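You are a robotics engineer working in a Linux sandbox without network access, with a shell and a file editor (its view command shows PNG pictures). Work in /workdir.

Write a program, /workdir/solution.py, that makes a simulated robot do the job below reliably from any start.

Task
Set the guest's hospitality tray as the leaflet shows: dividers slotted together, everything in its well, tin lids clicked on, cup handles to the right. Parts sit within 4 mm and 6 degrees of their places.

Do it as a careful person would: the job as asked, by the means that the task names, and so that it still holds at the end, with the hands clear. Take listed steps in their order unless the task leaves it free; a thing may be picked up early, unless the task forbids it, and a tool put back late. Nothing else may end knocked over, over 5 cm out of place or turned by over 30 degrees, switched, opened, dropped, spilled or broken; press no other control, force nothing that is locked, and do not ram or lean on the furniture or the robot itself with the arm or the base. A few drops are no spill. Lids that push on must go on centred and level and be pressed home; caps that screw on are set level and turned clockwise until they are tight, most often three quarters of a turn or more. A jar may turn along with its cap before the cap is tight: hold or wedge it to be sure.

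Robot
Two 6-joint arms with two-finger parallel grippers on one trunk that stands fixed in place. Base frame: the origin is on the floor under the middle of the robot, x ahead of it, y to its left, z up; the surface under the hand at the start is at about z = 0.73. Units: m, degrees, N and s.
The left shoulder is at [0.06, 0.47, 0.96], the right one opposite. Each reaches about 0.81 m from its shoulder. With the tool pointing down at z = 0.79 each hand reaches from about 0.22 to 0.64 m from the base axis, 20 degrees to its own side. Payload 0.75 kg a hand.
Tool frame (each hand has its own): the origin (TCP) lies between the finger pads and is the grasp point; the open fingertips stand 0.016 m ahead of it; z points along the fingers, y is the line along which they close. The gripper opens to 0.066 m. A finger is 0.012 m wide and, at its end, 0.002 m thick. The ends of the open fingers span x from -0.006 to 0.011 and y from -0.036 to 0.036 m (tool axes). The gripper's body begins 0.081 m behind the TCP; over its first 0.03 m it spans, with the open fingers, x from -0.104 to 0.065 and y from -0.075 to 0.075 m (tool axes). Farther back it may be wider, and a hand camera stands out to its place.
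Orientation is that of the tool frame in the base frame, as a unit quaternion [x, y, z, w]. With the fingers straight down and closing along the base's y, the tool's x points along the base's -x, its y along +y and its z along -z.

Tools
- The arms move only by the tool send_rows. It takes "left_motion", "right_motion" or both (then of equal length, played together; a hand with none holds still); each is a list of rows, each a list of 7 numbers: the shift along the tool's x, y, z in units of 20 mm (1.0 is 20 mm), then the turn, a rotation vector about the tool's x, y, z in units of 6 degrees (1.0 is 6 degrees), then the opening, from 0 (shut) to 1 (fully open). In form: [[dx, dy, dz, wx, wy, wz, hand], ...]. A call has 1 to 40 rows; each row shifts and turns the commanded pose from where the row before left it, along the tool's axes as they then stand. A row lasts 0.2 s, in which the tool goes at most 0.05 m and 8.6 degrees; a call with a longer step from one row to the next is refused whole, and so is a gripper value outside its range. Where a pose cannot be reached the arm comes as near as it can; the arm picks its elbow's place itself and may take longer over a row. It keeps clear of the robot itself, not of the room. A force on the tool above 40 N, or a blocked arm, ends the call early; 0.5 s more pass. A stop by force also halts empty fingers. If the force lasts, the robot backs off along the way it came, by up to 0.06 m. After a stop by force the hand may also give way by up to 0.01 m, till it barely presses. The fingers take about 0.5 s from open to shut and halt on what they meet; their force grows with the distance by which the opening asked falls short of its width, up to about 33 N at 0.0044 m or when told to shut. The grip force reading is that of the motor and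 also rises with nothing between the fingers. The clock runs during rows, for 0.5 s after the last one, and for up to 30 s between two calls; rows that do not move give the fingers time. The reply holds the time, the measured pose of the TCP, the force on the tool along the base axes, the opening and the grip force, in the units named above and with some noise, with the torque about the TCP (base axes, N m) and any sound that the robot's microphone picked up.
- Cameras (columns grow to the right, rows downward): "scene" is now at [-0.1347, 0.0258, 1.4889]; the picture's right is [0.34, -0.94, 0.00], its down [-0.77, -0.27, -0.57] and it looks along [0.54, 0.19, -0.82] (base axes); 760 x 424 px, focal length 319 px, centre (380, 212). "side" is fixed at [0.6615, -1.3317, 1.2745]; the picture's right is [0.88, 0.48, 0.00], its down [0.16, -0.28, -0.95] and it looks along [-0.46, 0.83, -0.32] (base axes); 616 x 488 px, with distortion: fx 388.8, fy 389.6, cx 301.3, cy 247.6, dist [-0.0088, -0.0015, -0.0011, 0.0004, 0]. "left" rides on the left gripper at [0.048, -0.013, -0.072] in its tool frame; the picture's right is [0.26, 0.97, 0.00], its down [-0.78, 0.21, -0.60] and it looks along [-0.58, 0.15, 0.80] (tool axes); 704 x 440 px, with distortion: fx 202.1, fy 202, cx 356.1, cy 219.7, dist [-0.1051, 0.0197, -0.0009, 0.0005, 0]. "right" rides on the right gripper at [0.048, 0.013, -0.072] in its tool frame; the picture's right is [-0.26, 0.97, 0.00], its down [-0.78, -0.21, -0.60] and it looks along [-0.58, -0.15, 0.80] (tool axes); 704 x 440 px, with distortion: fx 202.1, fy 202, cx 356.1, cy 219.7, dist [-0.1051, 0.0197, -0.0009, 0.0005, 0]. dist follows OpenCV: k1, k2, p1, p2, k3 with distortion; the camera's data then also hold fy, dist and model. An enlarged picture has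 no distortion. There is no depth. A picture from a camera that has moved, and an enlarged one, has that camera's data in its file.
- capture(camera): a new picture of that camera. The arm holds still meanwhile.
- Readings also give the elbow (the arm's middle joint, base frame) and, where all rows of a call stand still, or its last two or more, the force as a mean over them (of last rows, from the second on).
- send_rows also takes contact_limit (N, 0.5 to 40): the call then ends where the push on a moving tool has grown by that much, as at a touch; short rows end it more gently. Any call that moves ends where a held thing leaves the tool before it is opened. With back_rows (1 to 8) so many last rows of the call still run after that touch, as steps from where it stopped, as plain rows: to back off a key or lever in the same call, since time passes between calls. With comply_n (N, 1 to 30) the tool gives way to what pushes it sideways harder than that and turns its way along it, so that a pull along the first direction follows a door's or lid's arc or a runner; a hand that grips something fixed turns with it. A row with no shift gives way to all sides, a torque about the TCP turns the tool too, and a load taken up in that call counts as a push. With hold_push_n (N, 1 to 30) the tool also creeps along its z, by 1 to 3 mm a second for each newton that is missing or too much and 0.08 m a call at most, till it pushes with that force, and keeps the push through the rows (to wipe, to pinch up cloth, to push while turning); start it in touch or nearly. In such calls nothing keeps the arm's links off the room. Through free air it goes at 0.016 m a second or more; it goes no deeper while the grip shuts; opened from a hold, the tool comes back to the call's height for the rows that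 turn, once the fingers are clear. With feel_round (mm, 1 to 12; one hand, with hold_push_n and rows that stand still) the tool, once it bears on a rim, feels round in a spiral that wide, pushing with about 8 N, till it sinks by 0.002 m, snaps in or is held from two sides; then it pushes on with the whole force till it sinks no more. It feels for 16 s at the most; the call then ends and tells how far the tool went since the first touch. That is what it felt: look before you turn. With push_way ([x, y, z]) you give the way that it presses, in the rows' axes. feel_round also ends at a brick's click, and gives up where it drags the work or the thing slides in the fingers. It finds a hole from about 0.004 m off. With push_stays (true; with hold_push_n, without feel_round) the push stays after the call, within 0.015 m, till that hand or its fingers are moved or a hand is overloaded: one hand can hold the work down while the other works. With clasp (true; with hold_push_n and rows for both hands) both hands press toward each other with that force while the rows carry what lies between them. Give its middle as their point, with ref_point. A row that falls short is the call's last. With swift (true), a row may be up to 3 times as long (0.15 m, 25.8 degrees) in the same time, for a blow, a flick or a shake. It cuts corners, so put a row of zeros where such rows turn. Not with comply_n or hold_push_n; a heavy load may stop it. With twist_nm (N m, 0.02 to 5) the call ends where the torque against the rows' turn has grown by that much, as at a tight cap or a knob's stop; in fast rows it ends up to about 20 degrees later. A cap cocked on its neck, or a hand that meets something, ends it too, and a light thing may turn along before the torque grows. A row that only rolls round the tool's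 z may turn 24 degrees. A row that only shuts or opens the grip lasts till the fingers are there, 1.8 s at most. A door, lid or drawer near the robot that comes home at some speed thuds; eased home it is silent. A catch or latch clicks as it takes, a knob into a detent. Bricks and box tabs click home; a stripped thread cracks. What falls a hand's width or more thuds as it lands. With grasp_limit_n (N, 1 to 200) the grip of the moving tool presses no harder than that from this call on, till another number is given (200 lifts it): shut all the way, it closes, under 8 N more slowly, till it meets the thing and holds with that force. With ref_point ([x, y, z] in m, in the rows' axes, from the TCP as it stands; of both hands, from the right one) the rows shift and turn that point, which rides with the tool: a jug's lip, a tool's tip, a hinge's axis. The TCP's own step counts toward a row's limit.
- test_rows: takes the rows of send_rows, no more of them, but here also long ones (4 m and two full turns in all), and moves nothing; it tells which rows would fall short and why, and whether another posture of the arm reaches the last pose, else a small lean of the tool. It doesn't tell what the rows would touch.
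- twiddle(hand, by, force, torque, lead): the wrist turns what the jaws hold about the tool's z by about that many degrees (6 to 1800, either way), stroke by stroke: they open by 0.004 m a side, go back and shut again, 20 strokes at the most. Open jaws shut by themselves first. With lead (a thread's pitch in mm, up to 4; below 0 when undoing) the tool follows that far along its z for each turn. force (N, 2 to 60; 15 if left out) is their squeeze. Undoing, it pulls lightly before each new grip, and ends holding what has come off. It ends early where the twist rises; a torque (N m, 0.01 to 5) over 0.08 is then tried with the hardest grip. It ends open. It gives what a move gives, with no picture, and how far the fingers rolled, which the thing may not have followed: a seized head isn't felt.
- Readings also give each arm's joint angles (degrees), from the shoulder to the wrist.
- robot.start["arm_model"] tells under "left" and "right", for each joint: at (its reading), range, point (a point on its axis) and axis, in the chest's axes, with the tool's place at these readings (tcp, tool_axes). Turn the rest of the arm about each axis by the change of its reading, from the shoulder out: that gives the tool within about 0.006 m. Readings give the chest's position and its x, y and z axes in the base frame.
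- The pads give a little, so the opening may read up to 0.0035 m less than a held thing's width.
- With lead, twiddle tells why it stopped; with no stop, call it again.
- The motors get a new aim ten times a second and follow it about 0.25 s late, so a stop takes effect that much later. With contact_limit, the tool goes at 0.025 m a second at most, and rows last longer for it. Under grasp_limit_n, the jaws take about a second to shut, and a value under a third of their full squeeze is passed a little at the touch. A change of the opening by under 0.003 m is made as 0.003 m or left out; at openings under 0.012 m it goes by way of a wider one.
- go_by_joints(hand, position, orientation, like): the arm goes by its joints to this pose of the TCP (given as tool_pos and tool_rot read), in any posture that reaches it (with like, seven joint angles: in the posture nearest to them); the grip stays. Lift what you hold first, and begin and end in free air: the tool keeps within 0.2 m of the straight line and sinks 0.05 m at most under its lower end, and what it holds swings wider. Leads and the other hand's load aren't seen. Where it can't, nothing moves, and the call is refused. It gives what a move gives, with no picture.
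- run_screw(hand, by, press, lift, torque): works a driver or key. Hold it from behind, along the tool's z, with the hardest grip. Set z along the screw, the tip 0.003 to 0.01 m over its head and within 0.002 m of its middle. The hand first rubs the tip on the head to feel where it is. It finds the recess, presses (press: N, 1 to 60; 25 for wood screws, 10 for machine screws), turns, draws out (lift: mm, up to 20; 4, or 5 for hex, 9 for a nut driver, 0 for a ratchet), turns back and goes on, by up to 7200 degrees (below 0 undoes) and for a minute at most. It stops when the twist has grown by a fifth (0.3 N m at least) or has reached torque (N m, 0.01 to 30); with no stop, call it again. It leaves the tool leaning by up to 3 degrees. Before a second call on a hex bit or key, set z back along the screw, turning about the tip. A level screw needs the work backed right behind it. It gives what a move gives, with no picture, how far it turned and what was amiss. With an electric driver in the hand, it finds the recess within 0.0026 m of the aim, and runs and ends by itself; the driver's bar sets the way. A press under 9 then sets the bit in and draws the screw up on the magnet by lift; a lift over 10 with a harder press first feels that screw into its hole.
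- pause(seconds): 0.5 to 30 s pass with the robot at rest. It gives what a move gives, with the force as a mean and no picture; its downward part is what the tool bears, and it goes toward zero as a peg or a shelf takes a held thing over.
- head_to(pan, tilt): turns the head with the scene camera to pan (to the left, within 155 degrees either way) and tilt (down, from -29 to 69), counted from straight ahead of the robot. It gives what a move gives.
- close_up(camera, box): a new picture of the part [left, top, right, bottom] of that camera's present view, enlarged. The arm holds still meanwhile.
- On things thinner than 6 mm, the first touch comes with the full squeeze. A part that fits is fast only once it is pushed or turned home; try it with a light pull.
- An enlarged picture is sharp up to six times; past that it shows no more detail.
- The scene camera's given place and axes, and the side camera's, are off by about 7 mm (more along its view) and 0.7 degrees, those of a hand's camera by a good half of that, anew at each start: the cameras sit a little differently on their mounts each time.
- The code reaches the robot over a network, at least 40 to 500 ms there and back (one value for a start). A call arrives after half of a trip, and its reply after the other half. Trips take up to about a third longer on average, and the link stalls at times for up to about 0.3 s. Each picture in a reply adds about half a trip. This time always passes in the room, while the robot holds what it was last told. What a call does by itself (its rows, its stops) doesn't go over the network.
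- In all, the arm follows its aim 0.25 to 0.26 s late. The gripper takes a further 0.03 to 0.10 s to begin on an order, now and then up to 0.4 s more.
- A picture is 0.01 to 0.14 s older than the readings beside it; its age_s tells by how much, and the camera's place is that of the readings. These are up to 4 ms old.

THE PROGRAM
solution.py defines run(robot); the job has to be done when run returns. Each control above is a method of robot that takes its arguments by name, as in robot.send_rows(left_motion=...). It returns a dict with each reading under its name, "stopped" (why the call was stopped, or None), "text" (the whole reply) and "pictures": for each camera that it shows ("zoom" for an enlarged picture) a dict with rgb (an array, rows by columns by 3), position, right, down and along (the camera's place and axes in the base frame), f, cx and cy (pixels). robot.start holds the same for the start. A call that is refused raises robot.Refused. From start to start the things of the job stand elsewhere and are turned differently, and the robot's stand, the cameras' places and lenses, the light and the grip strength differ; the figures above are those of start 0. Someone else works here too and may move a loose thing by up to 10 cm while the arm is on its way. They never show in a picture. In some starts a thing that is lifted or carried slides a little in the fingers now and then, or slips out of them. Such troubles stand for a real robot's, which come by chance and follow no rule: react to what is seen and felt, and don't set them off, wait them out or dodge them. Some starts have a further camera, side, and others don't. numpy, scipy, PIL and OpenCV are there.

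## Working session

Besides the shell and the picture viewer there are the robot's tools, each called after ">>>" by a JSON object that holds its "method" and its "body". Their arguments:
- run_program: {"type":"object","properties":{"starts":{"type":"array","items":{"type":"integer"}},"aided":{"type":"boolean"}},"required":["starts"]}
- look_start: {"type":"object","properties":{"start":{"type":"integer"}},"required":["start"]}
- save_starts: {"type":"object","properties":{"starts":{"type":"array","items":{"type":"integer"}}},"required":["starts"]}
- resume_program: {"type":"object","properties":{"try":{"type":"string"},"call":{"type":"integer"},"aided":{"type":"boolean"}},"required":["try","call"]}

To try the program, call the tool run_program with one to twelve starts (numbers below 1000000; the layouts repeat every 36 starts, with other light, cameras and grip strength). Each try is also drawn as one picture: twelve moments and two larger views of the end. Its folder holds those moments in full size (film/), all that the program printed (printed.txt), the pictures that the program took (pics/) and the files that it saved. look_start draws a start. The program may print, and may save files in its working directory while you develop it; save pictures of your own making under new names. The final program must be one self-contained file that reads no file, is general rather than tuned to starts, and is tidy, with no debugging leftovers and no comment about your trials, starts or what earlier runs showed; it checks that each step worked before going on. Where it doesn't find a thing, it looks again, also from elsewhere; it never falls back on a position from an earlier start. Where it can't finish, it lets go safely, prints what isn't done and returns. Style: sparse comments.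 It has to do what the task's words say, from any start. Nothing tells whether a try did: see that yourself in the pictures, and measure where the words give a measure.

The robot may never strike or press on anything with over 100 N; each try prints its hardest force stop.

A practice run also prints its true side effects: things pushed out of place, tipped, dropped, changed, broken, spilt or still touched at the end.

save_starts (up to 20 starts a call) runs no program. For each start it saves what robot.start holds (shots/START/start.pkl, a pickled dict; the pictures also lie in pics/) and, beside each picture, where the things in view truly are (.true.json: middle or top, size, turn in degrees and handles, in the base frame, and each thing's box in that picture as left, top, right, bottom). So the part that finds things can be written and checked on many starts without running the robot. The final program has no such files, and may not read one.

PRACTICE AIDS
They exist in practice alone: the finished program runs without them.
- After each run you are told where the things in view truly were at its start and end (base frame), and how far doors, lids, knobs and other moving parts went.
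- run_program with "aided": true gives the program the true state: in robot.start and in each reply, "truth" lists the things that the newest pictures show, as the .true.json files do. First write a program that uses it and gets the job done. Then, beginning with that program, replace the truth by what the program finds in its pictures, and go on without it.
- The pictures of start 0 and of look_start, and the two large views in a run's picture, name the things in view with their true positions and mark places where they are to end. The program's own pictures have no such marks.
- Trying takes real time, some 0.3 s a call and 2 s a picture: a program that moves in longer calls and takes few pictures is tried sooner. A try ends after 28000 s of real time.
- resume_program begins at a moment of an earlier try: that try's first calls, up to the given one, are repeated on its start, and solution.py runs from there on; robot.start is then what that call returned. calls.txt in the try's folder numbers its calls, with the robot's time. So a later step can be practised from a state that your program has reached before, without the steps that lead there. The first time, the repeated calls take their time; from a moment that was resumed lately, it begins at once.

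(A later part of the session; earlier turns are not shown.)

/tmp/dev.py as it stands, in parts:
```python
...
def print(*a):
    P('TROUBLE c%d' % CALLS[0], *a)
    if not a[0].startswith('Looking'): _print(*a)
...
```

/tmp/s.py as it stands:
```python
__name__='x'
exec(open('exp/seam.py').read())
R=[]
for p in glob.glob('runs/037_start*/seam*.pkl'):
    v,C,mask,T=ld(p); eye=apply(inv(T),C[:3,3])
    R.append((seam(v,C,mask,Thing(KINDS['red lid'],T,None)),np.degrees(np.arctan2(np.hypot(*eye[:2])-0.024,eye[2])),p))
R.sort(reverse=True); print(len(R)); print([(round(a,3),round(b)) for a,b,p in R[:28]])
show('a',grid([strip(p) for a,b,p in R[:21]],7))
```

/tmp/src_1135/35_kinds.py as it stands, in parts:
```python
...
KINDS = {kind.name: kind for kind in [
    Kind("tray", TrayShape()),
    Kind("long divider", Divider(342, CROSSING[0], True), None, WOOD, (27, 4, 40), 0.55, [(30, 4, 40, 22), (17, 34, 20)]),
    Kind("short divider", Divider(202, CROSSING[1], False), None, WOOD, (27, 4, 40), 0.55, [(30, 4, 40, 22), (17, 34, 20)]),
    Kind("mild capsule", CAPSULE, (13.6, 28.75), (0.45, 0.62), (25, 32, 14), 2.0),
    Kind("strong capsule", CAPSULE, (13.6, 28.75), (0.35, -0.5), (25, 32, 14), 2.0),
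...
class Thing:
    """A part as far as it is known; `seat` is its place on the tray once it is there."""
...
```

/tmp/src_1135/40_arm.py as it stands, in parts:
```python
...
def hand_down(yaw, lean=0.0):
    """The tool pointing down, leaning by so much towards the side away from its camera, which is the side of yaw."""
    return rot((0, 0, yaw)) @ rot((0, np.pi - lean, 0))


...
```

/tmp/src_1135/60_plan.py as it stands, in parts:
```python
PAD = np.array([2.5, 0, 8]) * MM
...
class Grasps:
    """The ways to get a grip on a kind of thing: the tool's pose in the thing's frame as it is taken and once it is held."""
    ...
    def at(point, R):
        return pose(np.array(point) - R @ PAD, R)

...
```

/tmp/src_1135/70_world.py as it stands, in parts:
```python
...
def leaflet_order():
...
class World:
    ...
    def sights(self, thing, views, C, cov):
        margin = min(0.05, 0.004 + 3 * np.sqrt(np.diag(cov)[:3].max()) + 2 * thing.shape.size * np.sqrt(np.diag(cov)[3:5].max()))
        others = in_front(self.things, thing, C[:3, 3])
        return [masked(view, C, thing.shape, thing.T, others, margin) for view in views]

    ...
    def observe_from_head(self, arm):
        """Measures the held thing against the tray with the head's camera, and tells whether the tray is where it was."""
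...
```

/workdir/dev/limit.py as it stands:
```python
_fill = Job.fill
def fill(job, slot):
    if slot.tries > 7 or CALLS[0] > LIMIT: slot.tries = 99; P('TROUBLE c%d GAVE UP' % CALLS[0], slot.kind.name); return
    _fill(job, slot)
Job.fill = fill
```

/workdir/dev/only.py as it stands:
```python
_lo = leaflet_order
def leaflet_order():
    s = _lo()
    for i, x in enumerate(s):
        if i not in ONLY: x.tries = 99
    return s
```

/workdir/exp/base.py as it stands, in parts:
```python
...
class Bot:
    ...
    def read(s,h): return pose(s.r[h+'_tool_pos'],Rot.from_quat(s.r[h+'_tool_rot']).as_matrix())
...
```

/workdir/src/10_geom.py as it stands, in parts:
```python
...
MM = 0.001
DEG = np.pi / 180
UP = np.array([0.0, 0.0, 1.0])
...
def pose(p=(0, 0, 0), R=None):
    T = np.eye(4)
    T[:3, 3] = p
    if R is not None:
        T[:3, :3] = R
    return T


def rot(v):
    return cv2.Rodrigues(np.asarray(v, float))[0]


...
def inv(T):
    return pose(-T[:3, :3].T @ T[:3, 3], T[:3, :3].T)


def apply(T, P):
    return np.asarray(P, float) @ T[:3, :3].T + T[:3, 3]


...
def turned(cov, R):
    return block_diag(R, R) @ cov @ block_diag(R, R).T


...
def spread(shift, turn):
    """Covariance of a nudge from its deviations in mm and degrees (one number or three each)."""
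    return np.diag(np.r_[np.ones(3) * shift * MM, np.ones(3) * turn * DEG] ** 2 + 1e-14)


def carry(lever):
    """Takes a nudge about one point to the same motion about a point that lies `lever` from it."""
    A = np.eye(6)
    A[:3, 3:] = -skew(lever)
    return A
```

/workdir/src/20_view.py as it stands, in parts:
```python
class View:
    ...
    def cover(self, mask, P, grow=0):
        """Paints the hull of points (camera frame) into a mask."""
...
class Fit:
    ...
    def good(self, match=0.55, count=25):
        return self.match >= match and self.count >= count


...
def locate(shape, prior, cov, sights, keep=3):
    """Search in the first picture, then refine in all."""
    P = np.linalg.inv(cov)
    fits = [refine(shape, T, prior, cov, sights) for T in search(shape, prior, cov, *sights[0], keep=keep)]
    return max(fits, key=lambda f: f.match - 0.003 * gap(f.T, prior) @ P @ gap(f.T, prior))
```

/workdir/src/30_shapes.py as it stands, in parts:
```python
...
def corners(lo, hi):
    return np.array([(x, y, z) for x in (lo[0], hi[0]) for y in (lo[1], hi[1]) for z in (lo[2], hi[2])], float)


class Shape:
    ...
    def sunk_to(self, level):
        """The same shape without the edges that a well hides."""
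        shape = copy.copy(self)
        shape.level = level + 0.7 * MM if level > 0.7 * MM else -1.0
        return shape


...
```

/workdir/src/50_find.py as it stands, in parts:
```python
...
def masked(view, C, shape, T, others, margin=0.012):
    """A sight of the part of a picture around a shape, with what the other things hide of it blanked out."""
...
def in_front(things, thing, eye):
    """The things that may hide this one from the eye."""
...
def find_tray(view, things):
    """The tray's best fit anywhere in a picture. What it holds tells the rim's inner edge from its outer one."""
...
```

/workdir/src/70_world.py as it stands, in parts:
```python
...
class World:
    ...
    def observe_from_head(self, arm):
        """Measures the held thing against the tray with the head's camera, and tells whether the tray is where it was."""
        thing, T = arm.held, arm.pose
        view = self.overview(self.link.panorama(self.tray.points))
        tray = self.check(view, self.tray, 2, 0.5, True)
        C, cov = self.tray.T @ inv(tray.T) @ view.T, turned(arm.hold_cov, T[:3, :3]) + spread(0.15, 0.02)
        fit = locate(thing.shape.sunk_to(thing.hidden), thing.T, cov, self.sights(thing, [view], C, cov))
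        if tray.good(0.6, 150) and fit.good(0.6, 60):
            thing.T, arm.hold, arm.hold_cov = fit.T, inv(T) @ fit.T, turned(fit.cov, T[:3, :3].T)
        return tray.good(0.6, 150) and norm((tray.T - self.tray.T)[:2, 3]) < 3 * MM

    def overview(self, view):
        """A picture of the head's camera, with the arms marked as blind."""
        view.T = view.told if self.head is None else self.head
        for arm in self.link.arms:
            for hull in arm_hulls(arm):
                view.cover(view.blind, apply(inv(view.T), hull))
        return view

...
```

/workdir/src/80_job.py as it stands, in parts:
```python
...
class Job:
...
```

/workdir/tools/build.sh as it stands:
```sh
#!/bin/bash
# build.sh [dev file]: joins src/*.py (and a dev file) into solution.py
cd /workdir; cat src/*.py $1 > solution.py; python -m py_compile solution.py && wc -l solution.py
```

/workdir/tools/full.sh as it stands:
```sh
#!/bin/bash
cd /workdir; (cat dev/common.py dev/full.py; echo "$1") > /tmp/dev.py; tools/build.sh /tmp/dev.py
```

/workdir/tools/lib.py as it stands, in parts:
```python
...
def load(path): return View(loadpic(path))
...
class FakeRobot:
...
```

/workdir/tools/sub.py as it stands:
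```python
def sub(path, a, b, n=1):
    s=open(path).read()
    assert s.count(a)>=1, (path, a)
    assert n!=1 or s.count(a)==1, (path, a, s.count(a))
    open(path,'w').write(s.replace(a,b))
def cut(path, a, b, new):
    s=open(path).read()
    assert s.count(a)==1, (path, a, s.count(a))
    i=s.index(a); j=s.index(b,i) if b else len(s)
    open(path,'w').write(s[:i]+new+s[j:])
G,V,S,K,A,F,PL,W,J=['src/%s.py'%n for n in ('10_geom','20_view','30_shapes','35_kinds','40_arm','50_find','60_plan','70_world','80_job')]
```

```bash
cd /workdir; cat > /tmp/e.py <<'E'
exec(open('tools/sub.py').read())
sub(W,'''        fit = locate(thing.shape.sunk_to(thing.hidden), thing.T, cov, self.sights(thing, [view], C, cov))
        if tray.good(0.6, 150) and fit.good(0.6, 60):
''','''        fit = locate(thing.shape.sunk_to(thing.hidden), thing.T, cov, self.sights(thing, [view], C, cov))
        if thing.kind.name == "long divider" and not fit.good(0.8):
            fit = max(fit, *self.pitched(arm, view, C), key=lambda other: other.match if other is fit else other.good(0.75, 120) * other.match - 0.05)
        if tray.good(0.6, 150) and fit.good(0.6, 60):
''')
sub(W,'''    def overview(self, view):
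''','''    def pitched(self, arm, view, C):
        """Fits of the held board at other pitches in the fingers, of which the hand's camera tells little."""
        for pitch in np.arange(-9, 9.1, 1.5) * DEG:
            trial, hold = copy.copy(arm.held), pose(PAD, rot((0, pitch, 0))) @ pose(-PAD) @ arm.hold
            trial.T, about_pads = arm.pose @ hold, carry(hold[:3, 3] - PAD)
            cov = turned(about_pads @ spread(np.array([2, 0.5, 2]), np.array([0.3, 0.8, 0.3])) @ about_pads.T, arm.pose[:3, :3])
            shape = trial.shape.sunk_to(trial.hidden and trial.hidden + arm.held.T[2, 3] - trial.T[2, 3])
            others = in_front(self.things, arm.held, C[:3, 3])
            yield locate(shape, trial.T, cov, [masked(view, C, shape, trial.T, others)], 2)

    def overview(self, view):
''')
E
python /tmp/e.py; grep -n "^def masked" -A16 src/50_find.py; grep -n "def sunk_to" -A8 src/30_shapes.py; grep -n "class Fit" -A12 src/20_view.py; for f in runs/040_start*/out.txt runs/03[5-8]_start*/out.txt; do awk '/PUT c[0-9]+ long/{on=1} /PICK|TROUBLE/{on=0} on&&/check.*tray/{getline; printf "%s ",$4}' $f; echo "| $f"; done | cut -c1-200 | head -24
```

```text
74:def masked(view, C, shape, T, others, margin=0.012):
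75-    """A sight of the part of a picture around a shape, with what the other things hide of it blanked out."""
76-    seen = apply(inv(C) @ T, shape.skin)
77-    far = max(np.median(seen[:, 2]), 0.05)
78-    part = view.part(seen[seen[:, 2] > min(0.01, seen[:, 2].max() - 1e-6)], 10 + margin * view.f[0] / far)
79-    mask = part.blind.copy()
80-    for other_shape, other in others:
81-        for hull in other_shape.hulls:
82-            P = apply(inv(C) @ other, hull)
83-            part.cover(mask, P, 1.5 + 0.0012 * view.f[0] / max(np.median(P[:, 2]), 0.05))
84-    return part, C, mask
85-
86-
87-def in_front(things, thing, eye):
88-    """The things that may hide this one from the eye."""
89-    def far(t):
90-        return norm(t.middle[:2] - eye[:2])
62:    def sunk_to(self, level):
63-        """The same shape without the edges that a well hides."""
64-        shape = copy.copy(self)
65-        shape.level = level + 0.7 * MM if level > 0.7 * MM else -1.0
66-        return shape
67-
68-
69-class TrayShape(Shape):
70-    """x runs to the guest's right and y away from the guest."""
130:class Fit:
131-    """Where a shape is, in a frame of the caller's choice, with its covariance and how well it matched."""
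132-
133-    def __init__(self, T, cov, hits):
134-        self.T, self.cov, self.shown, self.count = T, cov, len(hits), int(np.sum(hits))
135-        self.match = self.count / max(self.shown, 1)
136-
137-    def good(self, match=0.55, count=25):
138-        return self.match >= match and self.count >= count
139-
140-
141-def sample(shape, T, view, C, mask, step):
142-    """The visible edge points of a shape at T for a camera at C: pixels, normals, and their change with a nudge."""
m0.92 m0.93 m0.87 | runs/040_start37/out.txt
m0.86 m0.96 m0.86 | runs/040_start39/out.txt
m0.92 m0.94 m0.90 | runs/040_start42/out.txt
m0.96 m0.95 m0.60 | runs/040_start43/out.txt
m0.97 m0.98 m0.92 | runs/040_start45/out.txt
| runs/040_start59/out.txt
m0.94 m0.95 m0.92 | runs/040_start68/out.txt
m0.70 m0.68 m0.69 m0.71 m0.78 m0.91 m0.93 m0.96 m0.88 | runs/040_start70/out.txt
m0.92 m0.95 m0.74 m0.92 m0.88 | runs/035_start18/out.txt
m0.88 m0.94 m0.49 | runs/035_start23/out.txt
m0.93 m0.94 m0.92 m0.92 m0.90 | runs/035_start27/out.txt
m0.93 m0.94 m0.85 | runs/035_start3/out.txt
m0.93 m0.91 m0.96 m0.94 m0.93 | runs/036_start37/out.txt
m0.97 m0.95 m0.95 | runs/036_start42/out.txt
m0.82 m0.93 m0.91 | runs/036_start43/out.txt
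m0.92 m0.94 m0.92 m0.94 m0.89 | runs/036_start44/out.txt
m0.97 m0.95 m0.92 | runs/036_start45/out.txt
m0.91 m0.92 m0.88 | runs/036_start46/out.txt
m0.91 m0.94 m0.81 | runs/036_start47/out.txt
m0.94 m0.94 m0.90 | runs/036_start48/out.txt
| runs/037_start1/out.txt
| runs/037_start11/out.txt
| runs/037_start16/out.txt
| runs/037_start20/out.txt
```

```bash
cd /workdir; cat > /tmp/e.py <<'E'
exec(open('tools/sub.py').read())
sub(W,'''            fit = max(fit, *self.pitched(arm, view, C), key=lambda other: other.match if other is fit else other.good(0.75, 120) * other.match - 0.05)
''','''            better = [other for other in self.pitched(arm, view, C) if other.good(max(0.75, fit.match + 0.05), 120)]
            fit = max(better, key=lambda other: other.match, default=fit)
''')
E
python /tmp/e.py; cat > exp/d4.py <<'E'
exec(open('tools/lib.py').read()); import time
run='047_start104'; kind=KINDS['long divider']; slot=leaflet_order()[0]
class FA: pass
for n,far,near in ((103,0,0),(81,18.2,16.1),(149,2.5,11.7),(205,20,3.4),(289,42.6,11.2)):
    v=load(f'runs/{run}/pics/{n:03d}_zoom.png'); v.T=v.told; trayT=find_tray(v,[]).T
    v.cover(v.blind,apply(inv(v.T)@trayT,corners((0.145,-0.03,0.03),(0.3,0.06,0.15))))
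    job=Job(FakeRobot(32)); w=job.world; w.tray=Thing(KINDS['tray'],trayT,spread(.3,.05)); w.overview=lambda x:x; w.link.panorama=lambda P:v
    goal=trayT@slot.seat; true=pose(UP*(far+near)/2*MM)@goal@pose(R=rot((0,(far-near)/342,0)))
    keep=Grasps.at((0.16,0,0.027),hand_down(np.pi,38*DEG))
    for pitch,slide in ((0,0),(2,0),(-3,3),(7,0),(-7,-2),(0,5)):
        a=FA(); a.pose=true@keep; t=Thing(kind,None,None); a.held=t; w.things=[w.tray,t]
        a.hold=pose(PAD+inv(keep)[:3,:3]@UP*slide*MM,rot((0,pitch*DEG,0)))@pose(-PAD)@inv(keep); t.T=a.pose@a.hold
        ab=carry(a.hold[:3,3]-PAD); a.hold_cov=ab@spread(0.25,np.array([0.15,0.4,0.1]))@ab.T
        t.hidden=slot.hides+goal[2,3]-t.T[2,3]; t0=time.time()
        w.observe_from_head(a); D=inv(goal)@t.T; e=apply(D,[(-0.171,0,0),(0.171,0,0)])-[(-0.171,0,0),(0.171,0,0)]
        print(n,(far,near),'start',pitch,slide,'->',(e/MM).round(1).tolist(),'%.1f s'%(time.time()-t0))
E
python exp/d4.py
```

```text
103 (0, 0) start 0 0 -> [[-0.3, 0.0, 0.6], [-0.3, 0.1, 0.0]] 0.1 s
103 (0, 0) start 2 0 -> [[-0.3, 1.3, -1.1], [-0.3, 0.2, 0.2]] 0.1 s
103 (0, 0) start -3 3 -> [[-0.4, 2.3, -2.4], [-0.4, -0.4, 1.0]] 0.8 s
103 (0, 0) start 7 0 -> [[-0.5, 2.1, -2.2], [-0.5, -0.2, 0.6]] 0.5 s
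103 (0, 0) start -7 -2 -> [[-0.6, 1.1, -0.8], [-0.6, 0.0, 0.2]] 0.7 s
103 (0, 0) start 0 5 -> [[-0.4, 2.1, -2.3], [-0.4, -0.5, 1.3]] 0.7 s
81 (18.2, 16.1) start 0 0 -> [[-0.6, -3.0, 20.7], [-0.7, -0.1, 12.1]] 0.7 s
81 (18.2, 16.1) start 2 0 -> [[-0.5, -2.6, 20.1], [-0.7, -0.1, 12.1]] 0.7 s
81 (18.2, 16.1) start -3 3 -> [[-0.6, -3.2, 20.8], [-0.7, -0.3, 12.4]] 0.7 s
81 (18.2, 16.1) start 7 0 -> [[-0.4, -1.4, 18.5], [-0.5, -0.2, 12.4]] 0.7 s
81 (18.2, 16.1) start -7 -2 -> [[-0.5, -2.5, 20.0], [-0.6, 0.0, 11.9]] 0.7 s
81 (18.2, 16.1) start 0 5 -> [[-0.6, -3.3, 20.9], [-0.7, -0.4, 12.7]] 0.7 s
149 (2.5, 11.7) start 0 0 -> [[1.2, 2.5, -0.5], [1.0, -0.4, 10.3]] 0.7 s
149 (2.5, 11.7) start 2 0 -> [[1.3, 3.1, -1.2], [1.1, -0.4, 10.3]] 0.7 s
149 (2.5, 11.7) start -3 3 -> [[1.2, 2.3, -0.4], [1.1, -0.5, 10.7]] 0.7 s
149 (2.5, 11.7) start 7 0 -> [[1.2, 2.2, -0.1], [1.0, -0.3, 10.2]] 0.6 s
149 (2.5, 11.7) start -7 -2 -> [[1.1, 1.5, 0.9], [1.0, -0.1, 9.7]] 0.7 s
149 (2.5, 11.7) start 0 5 -> [[1.2, 1.6, 0.5], [1.0, -0.6, 10.8]] 0.7 s
205 (20, 3.4) start 0 0 -> [[-1.3, 1.9, 17.5], [-1.8, -0.4, 0.0]] 0.7 s
205 (20, 3.4) start 2 0 -> [[-1.3, 2.2, 17.2], [-1.8, -0.4, 0.1]] 0.7 s
205 (20, 3.4) start -3 3 -> [[-1.3, 1.4, 18.3], [-1.8, -0.4, 0.4]] 0.8 s
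205 (20, 3.4) start 7 0 -> [[-1.3, 1.7, 17.8], [-1.8, -0.4, -0.0]] 0.6 s
205 (20, 3.4) start -7 -2 -> [[-1.4, 1.5, 18.1], [-1.9, -0.2, -0.4]] 0.8 s
205 (20, 3.4) start 0 5 -> [[-1.5, -0.7, 21.0], [-2.1, -0.5, 0.3]] 0.8 s
289 (42.6, 11.2) start 0 0 -> [[0.8, -0.0, 42.6], [-0.6, -0.0, 11.2]] 0.8 s
289 (42.6, 11.2) start 2 0 -> [[0.9, -0.0, 31.0], [0.4, -0.0, 11.5]] 0.8 s
289 (42.6, 11.2) start -3 3 -> [[1.7, -0.0, 62.9], [-1.8, -0.0, 13.8]] 0.8 s
289 (42.6, 11.2) start 7 0 -> [[2.9, -0.0, 2.1], [2.7, -0.0, 12.5]] 0.7 s
289 (42.6, 11.2) start -7 -2 -> [[3.5, -0.0, 81.0], [-4.3, -0.0, 8.4]] 0.8 s
289 (42.6, 11.2) start 0 5 -> [[1.3, -0.0, 47.6], [-0.1, -0.0, 16.2]] 0.7 s
```

```bash
cd /workdir; tools/full.sh "LIMIT=400
ONLY=(0,)
$(cat dev/only.py dev/limit.py)"
```

```text
2765 solution.py
```

>>> {"method": "run_program", "body": {"starts": [104,32,107,23], "aided": true}}

```text
start 104: the program ran to its end; ended at 105 s after 108 calls; force stops 0; side effects: none; picture: runs/048_start104/film.png
truly, at the start (base frame, m): hospitality tray middle [0.468, 0.01, 0.743], turned -89.0 degrees; long divider middle [0.617, 0.03, 0.751], turned -92.0 degrees; short divider middle [0.468, -0.211, 0.751], turned 1.0 degrees; strong coffee capsule middle [0.326, -0.228, 0.744], turned 140.0 degrees; strong coffee capsule middle [0.384, -0.477, 0.744], turned 58.0 degrees; mild coffee capsule middle [0.386, -0.271, 0.744], turned -88.0 degrees; mild coffee capsule middle [0.464, -0.345, 0.744], turned 113.0 degrees; milk portion middle [0.391, -0.422, 0.743], turned 86.0 degrees; milk portion middle [0.741, -0.298, 0.743], turned -37.0 degrees; green tea tin middle [0.637, -0.415, 0.76], turned 81.0 degrees; breakfast tea tin middle [0.656, -0.208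, 0.76], turned 126.0 degrees; sugar bowl middle [0.686, 0.359, 0.753], turned 100.0 degrees; sugar bowl lid middle [0.553, 0.495, 0.744], turned 126.0 degrees; saucer middle [0.392, 0.296, 0.74], turned -87.0 degrees; coffee cup middle [0.521, 0.256, 0.758], turned 2.0 degrees; saucer middle [0.378, 0.441, 0.74], turned -159.0 degrees
truly, at the end (base frame, m): hospitality tray middle [0.468, 0.009, 0.743], turned -89.0 degrees; long divider middle [0.482, 0.01, 0.755], turned -89.0 degrees; short divider middle [0.468, -0.211, 0.751], turned 1.0 degrees; strong coffee capsule middle [0.326, -0.228, 0.744], turned 140.0 degrees; strong coffee capsule middle [0.384, -0.477, 0.744], turned 58.0 degrees; mild coffee capsule middle [0.386, -0.271, 0.744], turned -88.0 degrees; mild coffee capsule middle [0.464, -0.345, 0.744], turned 113.0 degrees; milk portion middle [0.391, -0.422, 0.743], turned 86.0 degrees; milk portion middle [0.741, -0.298, 0.743], turned -37.0 degrees; green tea tin middle [0.637, -0.415, 0.76], turned 81.0 degrees; breakfast tea tin middle [0.656, -0.208, 0.76], turned 126.0 degrees; sugar bowl middle [0.686, 0.359, 0.753], turned 100.0 degrees; sugar bowl lid middle [0.553, 0.495, 0.744], turned 126.0 degrees; saucer middle [0.392, 0.296, 0.74], turned -87.0 degrees; coffee cup middle [0.521, 0.256, 0.758], turned 2.0 degrees; saucer middle [0.378, 0.441, 0.74], turned -159.0 degrees
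Not done: short divider, strong capsule, strong capsule, mild capsule, mild capsule, milk, milk, green tin, red tin, sugar bowl, green lid, red lid, sugar lid, saucer, saucer, cup, cup, bottle, bottle

start 32: the program ran to its end; ended at 97 s after 110 calls; force stops 0; side effects: none; picture: runs/048_start32/film.png
truly, at the start (base frame, m): hospitality tray middle [0.468, 0.009, 0.743], turned -89.0 degrees; long divider middle [0.617, 0.03, 0.751], turned -92.0 degrees; short divider middle [0.468, -0.211, 0.751], turned 1.0 degrees; strong coffee capsule middle [0.326, -0.228, 0.744], turned 140.0 degrees; strong coffee capsule middle [0.383, -0.477, 0.744], turned 58.0 degrees; mild coffee capsule middle [0.386, -0.271, 0.744], turned -88.0 degrees; mild coffee capsule middle [0.464, -0.345, 0.744], turned 113.0 degrees; milk portion middle [0.391, -0.422, 0.743], turned 86.0 degrees; milk portion middle [0.741, -0.298, 0.743], turned -37.0 degrees; green tea tin middle [0.636, -0.415, 0.76], turned 81.0 degrees; breakfast tea tin middle [0.656, -0.208, 0.76], turned 126.0 degrees; sugar bowl middle [0.686, 0.359, 0.753], turned 100.0 degrees; sugar bowl lid middle [0.554, 0.495, 0.744], turned 126.0 degrees; saucer middle [0.392, 0.295, 0.74], turned -87.0 degrees; coffee cup middle [0.522, 0.256, 0.758], turned 2.0 degrees; saucer middle [0.378, 0.441, 0.74], turned -159.0 degrees
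truly, at the end (base frame, m): hospitality tray middle [0.468, 0.009, 0.743], turned -89.0 degrees; long divider middle [0.482, 0.01, 0.755], turned -89.0 degrees; short divider middle [0.468, -0.211, 0.751], turned 1.0 degrees; strong coffee capsule middle [0.326, -0.228, 0.744], turned 140.0 degrees; strong coffee capsule middle [0.383, -0.477, 0.744], turned 58.0 degrees; mild coffee capsule middle [0.386, -0.271, 0.744], turned -88.0 degrees; mild coffee capsule middle [0.464, -0.345, 0.744], turned 113.0 degrees; milk portion middle [0.391, -0.422, 0.743], turned 86.0 degrees; milk portion middle [0.741, -0.298, 0.743], turned -37.0 degrees; green tea tin middle [0.636, -0.415, 0.76], turned 81.0 degrees; breakfast tea tin middle [0.656, -0.208, 0.76], turned 126.0 degrees; sugar bowl middle [0.686, 0.359, 0.753], turned 100.0 degrees; sugar bowl lid middle [0.554, 0.495, 0.744], turned 126.0 degrees; saucer middle [0.392, 0.295, 0.74], turned -87.0 degrees; coffee cup middle [0.522, 0.256, 0.758], turned 2.0 degrees; saucer middle [0.378, 0.441, 0.74], turned -159.0 degrees
Not done: short divider, strong capsule, strong capsule, mild capsule, mild capsule, milk, milk, green tin, red tin, sugar bowl, green lid, red lid, sugar lid, saucer, saucer, cup, cup, bottle, bottle

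start 107: the program ran to its end; ended at 250 s after 164 calls; force stops 0; side effects: none; picture: runs/048_start107/film.png
truly, at the start (base frame, m): hospitality tray middle [0.458, 0.02, 0.743], turned -93.0 degrees; long divider middle [0.625, 0.02, 0.751], turned -88.0 degrees; short divider middle [0.445, -0.21, 0.751], turned -1.0 degrees; strong coffee capsule middle [0.324, -0.363, 0.744], turned 59.0 degrees; strong coffee capsule middle [0.717, -0.345, 0.744], turned 149.0 degrees; mild coffee capsule middle [0.614, -0.332, 0.744], turned 19.0 degrees; mild coffee capsule middle [0.395, -0.333, 0.744], turned -17.0 degrees; milk portion middle [0.347, -0.449, 0.743], turned -11.0 degrees; milk portion middle [0.407, -0.275, 0.743], turned 109.0 degrees; green tea tin middle [0.676, -0.428, 0.76], turned 149.0 degrees; breakfast tea tin middle [0.623, -0.235, 0.76], turned -85.0 degrees; sugar bowl middle [0.703, 0.414, 0.753], turned -143.0 degrees; sugar bowl lid middle [0.56, 0.495, 0.744], turned 35.0 degrees; saucer middle [0.4, 0.304, 0.74], turned -90.0 degrees; coffee cup middle [0.532, 0.257, 0.758], turned 10.0 degrees; saucer middle [0.407, 0.455, 0.74], turned 102.0 degrees
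truly, at the end (base frame, m): hospitality tray middle [0.458, 0.02, 0.743], turned -93.0 degrees; long divider middle [0.473, 0.019, 0.755], turned -93.0 degrees; short divider middle [0.445, -0.21, 0.751], turned -1.0 degrees; strong coffee capsule middle [0.324, -0.363, 0.744], turned 59.0 degrees; strong coffee capsule middle [0.717, -0.345, 0.744], turned 149.0 degrees; mild coffee capsule middle [0.614, -0.332, 0.744], turned 19.0 degrees; mild coffee capsule middle [0.395, -0.333, 0.744], turned -17.0 degrees; milk portion middle [0.347, -0.449, 0.743], turned -11.0 degrees; milk portion middle [0.407, -0.275, 0.743], turned 109.0 degrees; green tea tin middle [0.676, -0.428, 0.76], turned 149.0 degrees; breakfast tea tin middle [0.623, -0.235, 0.76], turned -85.0 degrees; sugar bowl middle [0.703, 0.414, 0.753], turned -143.0 degrees; sugar bowl lid middle [0.56, 0.495, 0.744], turned 35.0 degrees; saucer middle [0.4, 0.304, 0.74], turned -90.0 degrees; coffee cup middle [0.532, 0.257, 0.758], turned 10.0 degrees; saucer middle [0.407, 0.455, 0.74], turned 102.0 degrees
Not done: short divider, strong capsule, strong capsule, mild capsule, mild capsule, milk, milk, green tin, red tin, sugar bowl, green lid, red lid, sugar lid, saucer, saucer, cup, cup, bottle, bottle

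start 23: the program ran to its end; ended at 157 s after 181 calls; force stops 0; side effects: none; picture: runs/048_start23/film.png
truly, at the start (base frame, m): hospitality tray middle [0.473, -0.025, 0.743], turned -93.0 degrees; long divider middle [0.639, -0.027, 0.751], turned -91.0 degrees; short divider middle [0.463, -0.257, 0.751], turned 0.0 degrees; strong coffee capsule middle [0.323, -0.422, 0.744], turned -9.0 degrees; strong coffee capsule middle [0.388, -0.446, 0.744], turned 3.0 degrees; mild coffee capsule middle [0.68, -0.331, 0.744], turned 147.0 degrees; mild coffee capsule middle [0.417, -0.508, 0.744], turned -19.0 degrees; milk portion middle [0.487, -0.495, 0.743], turned -82.0 degrees; milk portion middle [0.385, -0.382, 0.743], turned -91.0 degrees; green tea tin middle [0.635, -0.443, 0.76], turned 152.0 degrees; breakfast tea tin middle [0.578, -0.338, 0.76], turned 61.0 degrees; sugar bowl middle [0.725, 0.364, 0.753], turned -178.0 degrees; sugar bowl lid middle [0.516, 0.447, 0.744], turned 49.0 degrees; saucer middle [0.389, 0.243, 0.74], turned -89.0 degrees; coffee cup middle [0.549, 0.209, 0.758], turned 4.0 degrees; saucer middle [0.389, 0.428, 0.74], turned -103.0 degrees
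truly, at the end (base frame, m): hospitality tray middle [0.473, -0.025, 0.743], turned -93.0 degrees; long divider middle [0.488, -0.025, 0.755], turned -93.0 degrees; short divider middle [0.463, -0.257, 0.751], turned 0.0 degrees; strong coffee capsule middle [0.323, -0.422, 0.744], turned -9.0 degrees; strong coffee capsule middle [0.388, -0.446, 0.744], turned 3.0 degrees; mild coffee capsule middle [0.68, -0.331, 0.744], turned 147.0 degrees; mild coffee capsule middle [0.417, -0.508, 0.744], turned -19.0 degrees; milk portion middle [0.487, -0.495, 0.743], turned -82.0 degrees; milk portion middle [0.385, -0.382, 0.743], turned -91.0 degrees; green tea tin middle [0.635, -0.443, 0.76], turned 152.0 degrees; breakfast tea tin middle [0.578, -0.338, 0.76], turned 61.0 degrees; sugar bowl middle [0.725, 0.364, 0.753], turned -178.0 degrees; sugar bowl lid middle [0.516, 0.447, 0.744], turned 49.0 degrees; saucer middle [0.389, 0.243, 0.74], turned -89.0 degrees; coffee cup middle [0.549, 0.209, 0.758], turned 4.0 degrees; saucer middle [0.389, 0.428, 0.74], turned -103.0 degrees
Not done: short divider, strong capsule, strong capsule, mild capsule, mild capsule, milk, milk, green tin, red tin, sugar bowl, green lid, red lid, sugar lid, saucer, saucer, cup, cup, bottle, bottle
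```

```bash
cd /workdir; tools/build.sh; wc -l solution.py; python -m py_compile solution.py && echo ok; grep -n "ONLY\|LIMIT\|truth\|open(" solution.py | head -20; diff -r /tmp/src_1135 src
```

```text
2607 solution.py
2607 solution.py
ok
diff -r /tmp/src_1135/70_world.py src/70_world.py
155a156,158
>         if thing.kind.name == "long divider" and not fit.good(0.8):
>             better = [other for other in self.pitched(arm, view, C) if other.good(max(0.75, fit.match + 0.05), 120)]
>             fit = max(better, key=lambda other: other.match, default=fit)
158a162,171
> 
>     def pitched(self, arm, view, C):
>         """Fits of the held board at other pitches in the fingers, of which the hand's camera tells little."""
>         for pitch in np.arange(-9, 9.1, 1.5) * DEG:
>             trial, hold = copy.copy(arm.held), pose(PAD, rot((0, pitch, 0))) @ pose(-PAD) @ arm.hold
>             trial.T, about_pads = arm.pose @ hold, carry(hold[:3, 3] - PAD)
>             cov = turned(about_pads @ spread(np.array([2, 0.5, 2]), np.array([0.3, 0.8, 0.3])) @ about_pads.T, arm.pose[:3, :3])
>             shape = trial.shape.sunk_to(trial.hidden and trial.hidden + arm.held.T[2, 3] - trial.T[2, 3])
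>             others = in_front(self.things, arm.held, C[:3, 3])
>             yield locate(shape, trial.T, cov, [masked(view, C, shape, trial.T, others)], 2)
```

```bash
cd /workdir; grep -n "^import\|^from" solution.py; cp solution.py /tmp/solution_1400.py; cp -r src /tmp/src_1400; python tools/end.py 047_start105 047_start106 047_start107 2>&1 | tail -50
```

```text
2:import contextlib
3:import copy
5:import cv2
6:import numpy as np
7:from scipy.linalg import block_diag
8:from scipy.spatial.transform import Rotation
047_start105 tray refit [ 0.48 -0.02 -0.34  0.08 -0.12  0.01] m 0.95
047_start105 green lid m0.86 -0.8 +0.3 z+0.1 t0.3 | red lid m0.94 -0.9 -0.1 z+0.1 t0.2 | cup m0.90 +2.0 -0.4 z-0.3 t0.6 turn-0 | cup m0.94 +0.7 +0.0 z-0.1 t0.3 turn-0 | bottle m0.83 -2.1 +3.4 z+0.6 t0.9 | bottle m0.82 -1.6 +3.7 z+0.5 t1.0
047_start106 tray refit [ 0.12 -0.01 -0.08  0.18 -0.02  0.07] m 0.97
047_start106 green lid m0.80 -0.8 +0.2 z+0.1 t0.2 | red lid m0.97 -0.3 -0.2 z+0.0 t0.5 | cup m0.93 +1.0 -0.1 z-0.1 t0.6 turn-0 | cup m0.92 +1.6 +0.4 z+0.0 t0.5 turn-0 | bottle m0.82 -1.2 +4.6 z+0.8 t0.5 | bottle m0.78 -1.0 +3.8 z+0.7 t0.5
047_start107 tray refit [ 0.15 -0.   -0.1   0.   -0.04 -0.  ] m 0.98
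047_start107 green lid m0.89 +0.5 -0.2 z-0.0 t0.4 | red lid m0.97 -0.4 -0.1 z+0.0 t0.5 | cup m0.87 +0.3 +0.8 z+0.1 t0.2 turn+0 | cup m0.91 +0.7 +0.0 z-0.0 t0.4 turn+0 | bottle m0.82 -2.4 +4.6 z+0.9 t0.6 | bottle m0.79 -0.0 +3.7 z+0.6 t0.8
```

>>> {"method": "run_program", "body": {"starts": [108,109,110,111]}}

```text
start 108: the program ran to its end; ended at 1707 s after 1591 calls; force stops 0; side effects: none; picture: runs/049_start108/film.png
truly, at the start (base frame, m): hospitality tray middle [0.397, 0.124, 0.743], turned -88.0 degrees; long divider middle [0.549, 0.072, 0.751], turned -90.0 degrees; short divider middle [0.374, -0.099, 0.751], turned 2.0 degrees; strong coffee capsule middle [0.376, -0.175, 0.744], turned -10.0 degrees; strong coffee capsule middle [0.597, -0.127, 0.744], turned 77.0 degrees; mild coffee capsule middle [0.393, -0.325, 0.744], turned 140.0 degrees; mild coffee capsule middle [0.3, -0.175, 0.744], turned -131.0 degrees; milk portion middle [0.296, -0.261, 0.743], turned 46.0 degrees; milk portion middle [0.672, -0.296, 0.743], turned -144.0 degrees; green tea tin middle [0.481, -0.345, 0.76], turned 2.0 degrees; breakfast tea tin middle [0.523, -0.18, 0.76], turned -91.0 degrees; sugar bowl middle [0.752, 0.483, 0.753], turned -11.0 degrees; sugar bowl lid middle [0.467, 0.485, 0.744], turned -96.0 degrees; saucer middle [0.361, 0.416, 0.74], turned -95.0 degrees; coffee cup middle [0.546, 0.368, 0.758], turned 7.0 degrees; saucer middle [0.342, 0.577, 0.74], turned 46.0 degrees
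truly, at the end (base frame, m): hospitality tray middle [0.397, 0.124, 0.743], turned -88.0 degrees; long divider middle [0.411, 0.124, 0.755], turned -88.0 degrees; short divider middle [0.399, 0.041, 0.755], turned 2.0 degrees; strong coffee capsule middle [0.377, 0.015, 0.759], turned 32.0 degrees; strong coffee capsule middle [0.378, -0.025, 0.759], turned 97.0 degrees; mild coffee capsule middle [0.324, -0.027, 0.759], turned 171.0 degrees; mild coffee capsule middle [0.322, 0.014, 0.759], turned -100.0 degrees; milk portion middle [0.387, 0.169, 0.751], turned -154.0 degrees; milk portion middle [0.312, 0.167, 0.751], turned -103.0 degrees; green tea tin middle [0.456, 0.139, 0.768], turned 154.0 degrees; breakfast tea tin middle [0.458, 0.079, 0.768], turned -42.0 degrees; sugar bowl middle [0.46, -0.003, 0.761], turned -61.0 degrees; sugar bowl lid middle [0.461, -0.003, 0.791], turned -145.0 degrees; saucer middle [0.354, 0.098, 0.748], turned -43.0 degrees; coffee cup middle [0.355, 0.088, 0.773], turned -88.0 degrees; saucer middle [0.349, 0.238, 0.748], turned -80.0 degrees
Looking again: the bottle has been moved.
Looking again: the bottle has been moved.
Looking again: the bottle has been moved.
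Looking again: the bottle has been moved.
Looking again: the short divider is not to be seen in the fingers.
Looking again: the short divider is not to be seen in the fingers.
Looking again: the short divider is not to be seen in the fingers.
The tray is set.

start 109: the program ran to its end; ended at 1253 s after 1271 calls; force stops 0; side effects: none; picture: runs/049_start109/film.png
truly, at the start (base frame, m): hospitality tray middle [0.412, 0.019, 0.743], turned -91.0 degrees; long divider middle [0.571, -0.002, 0.751], turned -83.0 degrees; short divider middle [0.455, -0.204, 0.751], turned 7.0 degrees; strong coffee capsule middle [0.403, -0.402, 0.744], turned -178.0 degrees; strong coffee capsule middle [0.299, -0.383, 0.744], turned -99.0 degrees; mild coffee capsule middle [0.328, -0.291, 0.744], turned -52.0 degrees; mild coffee capsule middle [0.599, -0.208, 0.744], turned 6.0 degrees; milk portion middle [0.356, -0.469, 0.743], turned 5.0 degrees; milk portion middle [0.464, -0.454, 0.743], turned 108.0 degrees; green tea tin middle [0.643, -0.329, 0.76], turned 75.0 degrees; breakfast tea tin middle [0.565, -0.344, 0.76], turned -107.0 degrees; sugar bowl middle [0.648, 0.423, 0.753], turned 11.0 degrees; sugar bowl lid middle [0.542, 0.49, 0.744], turned 130.0 degrees; saucer middle [0.349, 0.319, 0.74], turned -97.0 degrees; coffee cup middle [0.477, 0.25, 0.758], turned -4.0 degrees; saucer middle [0.361, 0.526, 0.74], turned -96.0 degrees
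truly, at the end (base frame, m): hospitality tray middle [0.412, 0.019, 0.743], turned -91.0 degrees; long divider middle [0.427, 0.019, 0.755], turned -91.0 degrees; short divider middle [0.412, -0.063, 0.755], turned -1.0 degrees; strong coffee capsule middle [0.388, -0.087, 0.759], turned -118.0 degrees; strong coffee capsule middle [0.387, -0.13, 0.759], turned -59.0 degrees; mild coffee capsule middle [0.332, -0.086, 0.759], turned -1.0 degrees; mild coffee capsule middle [0.334, -0.129, 0.759], turned 25.0 degrees; milk portion middle [0.405, 0.066, 0.751], turned 136.0 degrees; milk portion middle [0.33, 0.066, 0.751], turned 118.0 degrees; green tea tin middle [0.472, 0.031, 0.768], turned 115.0 degrees; breakfast tea tin middle [0.472, -0.029, 0.768], turned -59.0 degrees; sugar bowl middle [0.47, -0.11, 0.761], turned -15.0 degrees; sugar bowl lid middle [0.47, -0.111, 0.791], turned 177.0 degrees; saucer middle [0.37, 0.136, 0.748], turned 82.0 degrees; coffee cup middle [0.367, -0.015, 0.773], turned -91.0 degrees; saucer middle [0.368, -0.005, 0.748], turned -46.0 degrees
Looking again: the green tin is not to be seen in the fingers.
Looking again: the right arm was stopped: stopped (right hand): the held thing left the tool; the commanded pose is now the measured one.
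The tray is set.

start 110: the program ran to its end; ended at 1941 s after 2051 calls; force stops 0; side effects: none; picture: runs/049_start110/film.png
truly, at the start (base frame, m): hospitality tray middle [0.385, 0.016, 0.743], turned 95.0 degrees; long divider middle [0.578, 0.011, 0.751], turned -89.0 degrees; short divider middle [0.411, -0.208, 0.751], turned -2.0 degrees; strong coffee capsule middle [0.286, -0.276, 0.744], turned 117.0 degrees; strong coffee capsule middle [0.706, -0.25, 0.744], turned 98.0 degrees; mild coffee capsule middle [0.607, -0.265, 0.744], turned 56.0 degrees; mild coffee capsule middle [0.403, -0.267, 0.744], turned 24.0 degrees; milk portion middle [0.304, -0.348, 0.743], turned 27.0 degrees; milk portion middle [0.366, -0.334, 0.743], turned 3.0 degrees; green tea tin middle [0.538, -0.423, 0.76], turned -68.0 degrees; breakfast tea tin middle [0.532, -0.327, 0.76], turned 75.0 degrees; sugar bowl middle [0.619, 0.478, 0.753], turned 124.0 degrees; sugar bowl lid middle [0.456, 0.461, 0.744], turned -148.0 degrees; saucer middle [0.35, 0.296, 0.74], turned -89.0 degrees; coffee cup middle [0.483, 0.262, 0.758], turned 10.0 degrees; saucer middle [0.341, 0.465, 0.74], turned -89.0 degrees
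truly, at the end (base frame, m): hospitality tray middle [0.386, 0.016, 0.743], turned 94.0 degrees; long divider middle [0.372, 0.016, 0.755], turned 94.0 degrees; short divider middle [0.379, 0.099, 0.755], turned -176.0 degrees; strong coffee capsule middle [0.401, 0.125, 0.759], turned 31.0 degrees; strong coffee capsule middle [0.398, 0.167, 0.759], turned 121.0 degrees; mild coffee capsule middle [0.456, 0.129, 0.759], turned 60.0 degrees; mild coffee capsule middle [0.453, 0.169, 0.759], turned 17.0 degrees; milk portion middle [0.397, -0.028, 0.751], turned 11.0 degrees; milk portion middle [0.472, -0.023, 0.751], turned -43.0 degrees; green tea tin middle [0.329, -0.001, 0.768], turned -31.0 degrees; breakfast tea tin middle [0.324, 0.06, 0.768], turned 129.0 degrees; sugar bowl middle [0.317, 0.14, 0.761], turned 88.0 degrees; sugar bowl lid middle [0.317, 0.139, 0.791], turned 166.0 degrees; saucer middle [0.428, 0.045, 0.748], turned -101.0 degrees; coffee cup middle [0.441, -0.086, 0.773], turned 95.0 degrees; saucer middle [0.44, -0.095, 0.748], turned -24.0 degrees
Looking again: the right arm has met something.
Looking again: the short divider cannot be put down as it is held.
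Looking again: the right arm was stopped: stopped in row 13 (right hand): the held thing left the tool; the commanded pose is now the measured one.
Looking again: the green tin does not go in.
The tray is set.

start 111: the program ran to its end; ended at 1448 s after 1278 calls; force stops 0; side effects: none; picture: runs/049_start111/film.png
truly, at the start (base frame, m): hospitality tray middle [0.482, 0.066, 0.743], turned -88.0 degrees; long divider middle [0.64, 0.07, 0.751], turned -89.0 degrees; short divider middle [0.447, -0.153, 0.751], turned 2.0 degrees; strong coffee capsule middle [0.328, -0.075, 0.744], turned -155.0 degrees; strong coffee capsule middle [0.592, -0.406, 0.744], turned -34.0 degrees; mild coffee capsule middle [0.36, -0.24, 0.744], turned 51.0 degrees; mild coffee capsule middle [0.463, -0.223, 0.744], turned 94.0 degrees; milk portion middle [0.659, -0.382, 0.743], turned -153.0 degrees; milk portion middle [0.337, -0.354, 0.743], turned 0.0 degrees; green tea tin middle [0.655, -0.298, 0.76], turned -114.0 degrees; breakfast tea tin middle [0.63, -0.168, 0.76], turned -104.0 degrees; sugar bowl middle [0.726, 0.49, 0.753], turned -117.0 degrees; sugar bowl lid middle [0.605, 0.499, 0.744], turned -160.0 degrees; saucer middle [0.408, 0.369, 0.74], turned -94.0 degrees; coffee cup middle [0.524, 0.299, 0.758], turned 7.0 degrees; saucer middle [0.431, 0.534, 0.74], turned 107.0 degrees
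truly, at the end (base frame, m): hospitality tray middle [0.482, 0.066, 0.743], turned -88.0 degrees; long divider middle [0.496, 0.066, 0.755], turned -88.0 degrees; short divider middle [0.485, -0.016, 0.755], turned 2.0 degrees; strong coffee capsule middle [0.462, -0.042, 0.759], turned -134.0 degrees; strong coffee capsule middle [0.464, -0.084, 0.759], turned 18.0 degrees; mild coffee capsule middle [0.409, -0.087, 0.759], turned 64.0 degrees; mild coffee capsule middle [0.409, -0.044, 0.759], turned 136.0 degrees; milk portion middle [0.399, 0.109, 0.751], turned -130.0 degrees; milk portion middle [0.473, 0.111, 0.751], turned 42.0 degrees; green tea tin middle [0.541, 0.08, 0.768], turned -21.0 degrees; breakfast tea tin middle [0.543, 0.019, 0.768], turned -80.0 degrees; sugar bowl middle [0.546, -0.061, 0.761], turned 165.0 degrees; sugar bowl lid middle [0.546, -0.061, 0.791], turned -168.0 degrees; saucer middle [0.434, 0.18, 0.748], turned -163.0 degrees; coffee cup middle [0.441, 0.029, 0.773], turned -88.0 degrees; saucer middle [0.439, 0.04, 0.748], turned -114.0 degrees
Looking again: the sugar lid is not where it was.
The tray is set.
```

```bash
cd /workdir; python tools/end.py 049_start108 049_start109 049_start110 049_start111 2>&1 | tail -20
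```

```text
049_start108 tray refit [-8.55 -0.31 -2.87  1.64 -2.68 -1.  ] m 0.42
049_start108 green lid m0.13 +1.6 +0.3 z+0.0 t0.2 | red lid m0.08 -0.3 -1.0 z-0.1 t0.0 | cup m0.25 +2.0 +1.6 z+0.1 t1.2 turn+3 | cup m0.20 +0.4 +3.8 z+0.4 t2.1 turn+8 | bottle m0.23 +2.1 +0.5 z-0.1 t2.6 | bottle m0.16 -0.7 +1.0 z+0.1 t1.3
049_start109 tray refit [ 0.44  0.12  0.94 -0.69 -0.68 -0.33] m 0.45
049_start109 green lid m0.07 -0.7 -0.5 z+0.0 t0.0 | red lid m0.04 +1.5 -1.3 z+0.3 t0.0 | cup m0.23 +0.2 -0.4 z+0.1 t0.5 turn-0 | cup m0.22 +0.1 +0.1 z-0.0 t0.2 turn-4 | bottle m0.17 -0.2 +0.2 z-0.0 t0.8 | bottle m0.12 +1.4 -1.4 z+0.2 t2.4
049_start110 tray refit [-0.06 -0.01 -0.05 -0.09 -0.33 -0.06] m 0.77
049_start110 green lid m0.72 -4.6 -1.9 z+0.4 t0.8 | red lid m0.65 -1.6 -1.8 z+0.3 t0.8 | cup m0.67 -4.0 -2.7 z+0.8 t1.2 turn+2 | cup m0.81 -2.4 -0.5 z+0.2 t1.4 turn+2 | bottle m0.81 -7.3 -0.9 z+0.7 t1.6 | bottle m0.80 -6.1 -1.3 z+0.5 t1.6
049_start111 tray refit [-0.05 -0.02  0.07  0.09  0.02  0.03] m 0.97
049_start111 green lid m0.84 +0.5 -0.1 z-0.0 t0.6 | red lid m0.90 +0.9 -0.4 z-0.0 t0.5 | cup m0.90 +0.7 +0.1 z-0.0 t0.3 turn-0 | cup m0.92 +1.1 +1.0 z+0.3 t0.2 turn+0 | bottle m0.79 -1.9 +3.5 z+0.7 t0.6 | bottle m0.82 -1.1 +3.4 z+0.6 t0.7
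```

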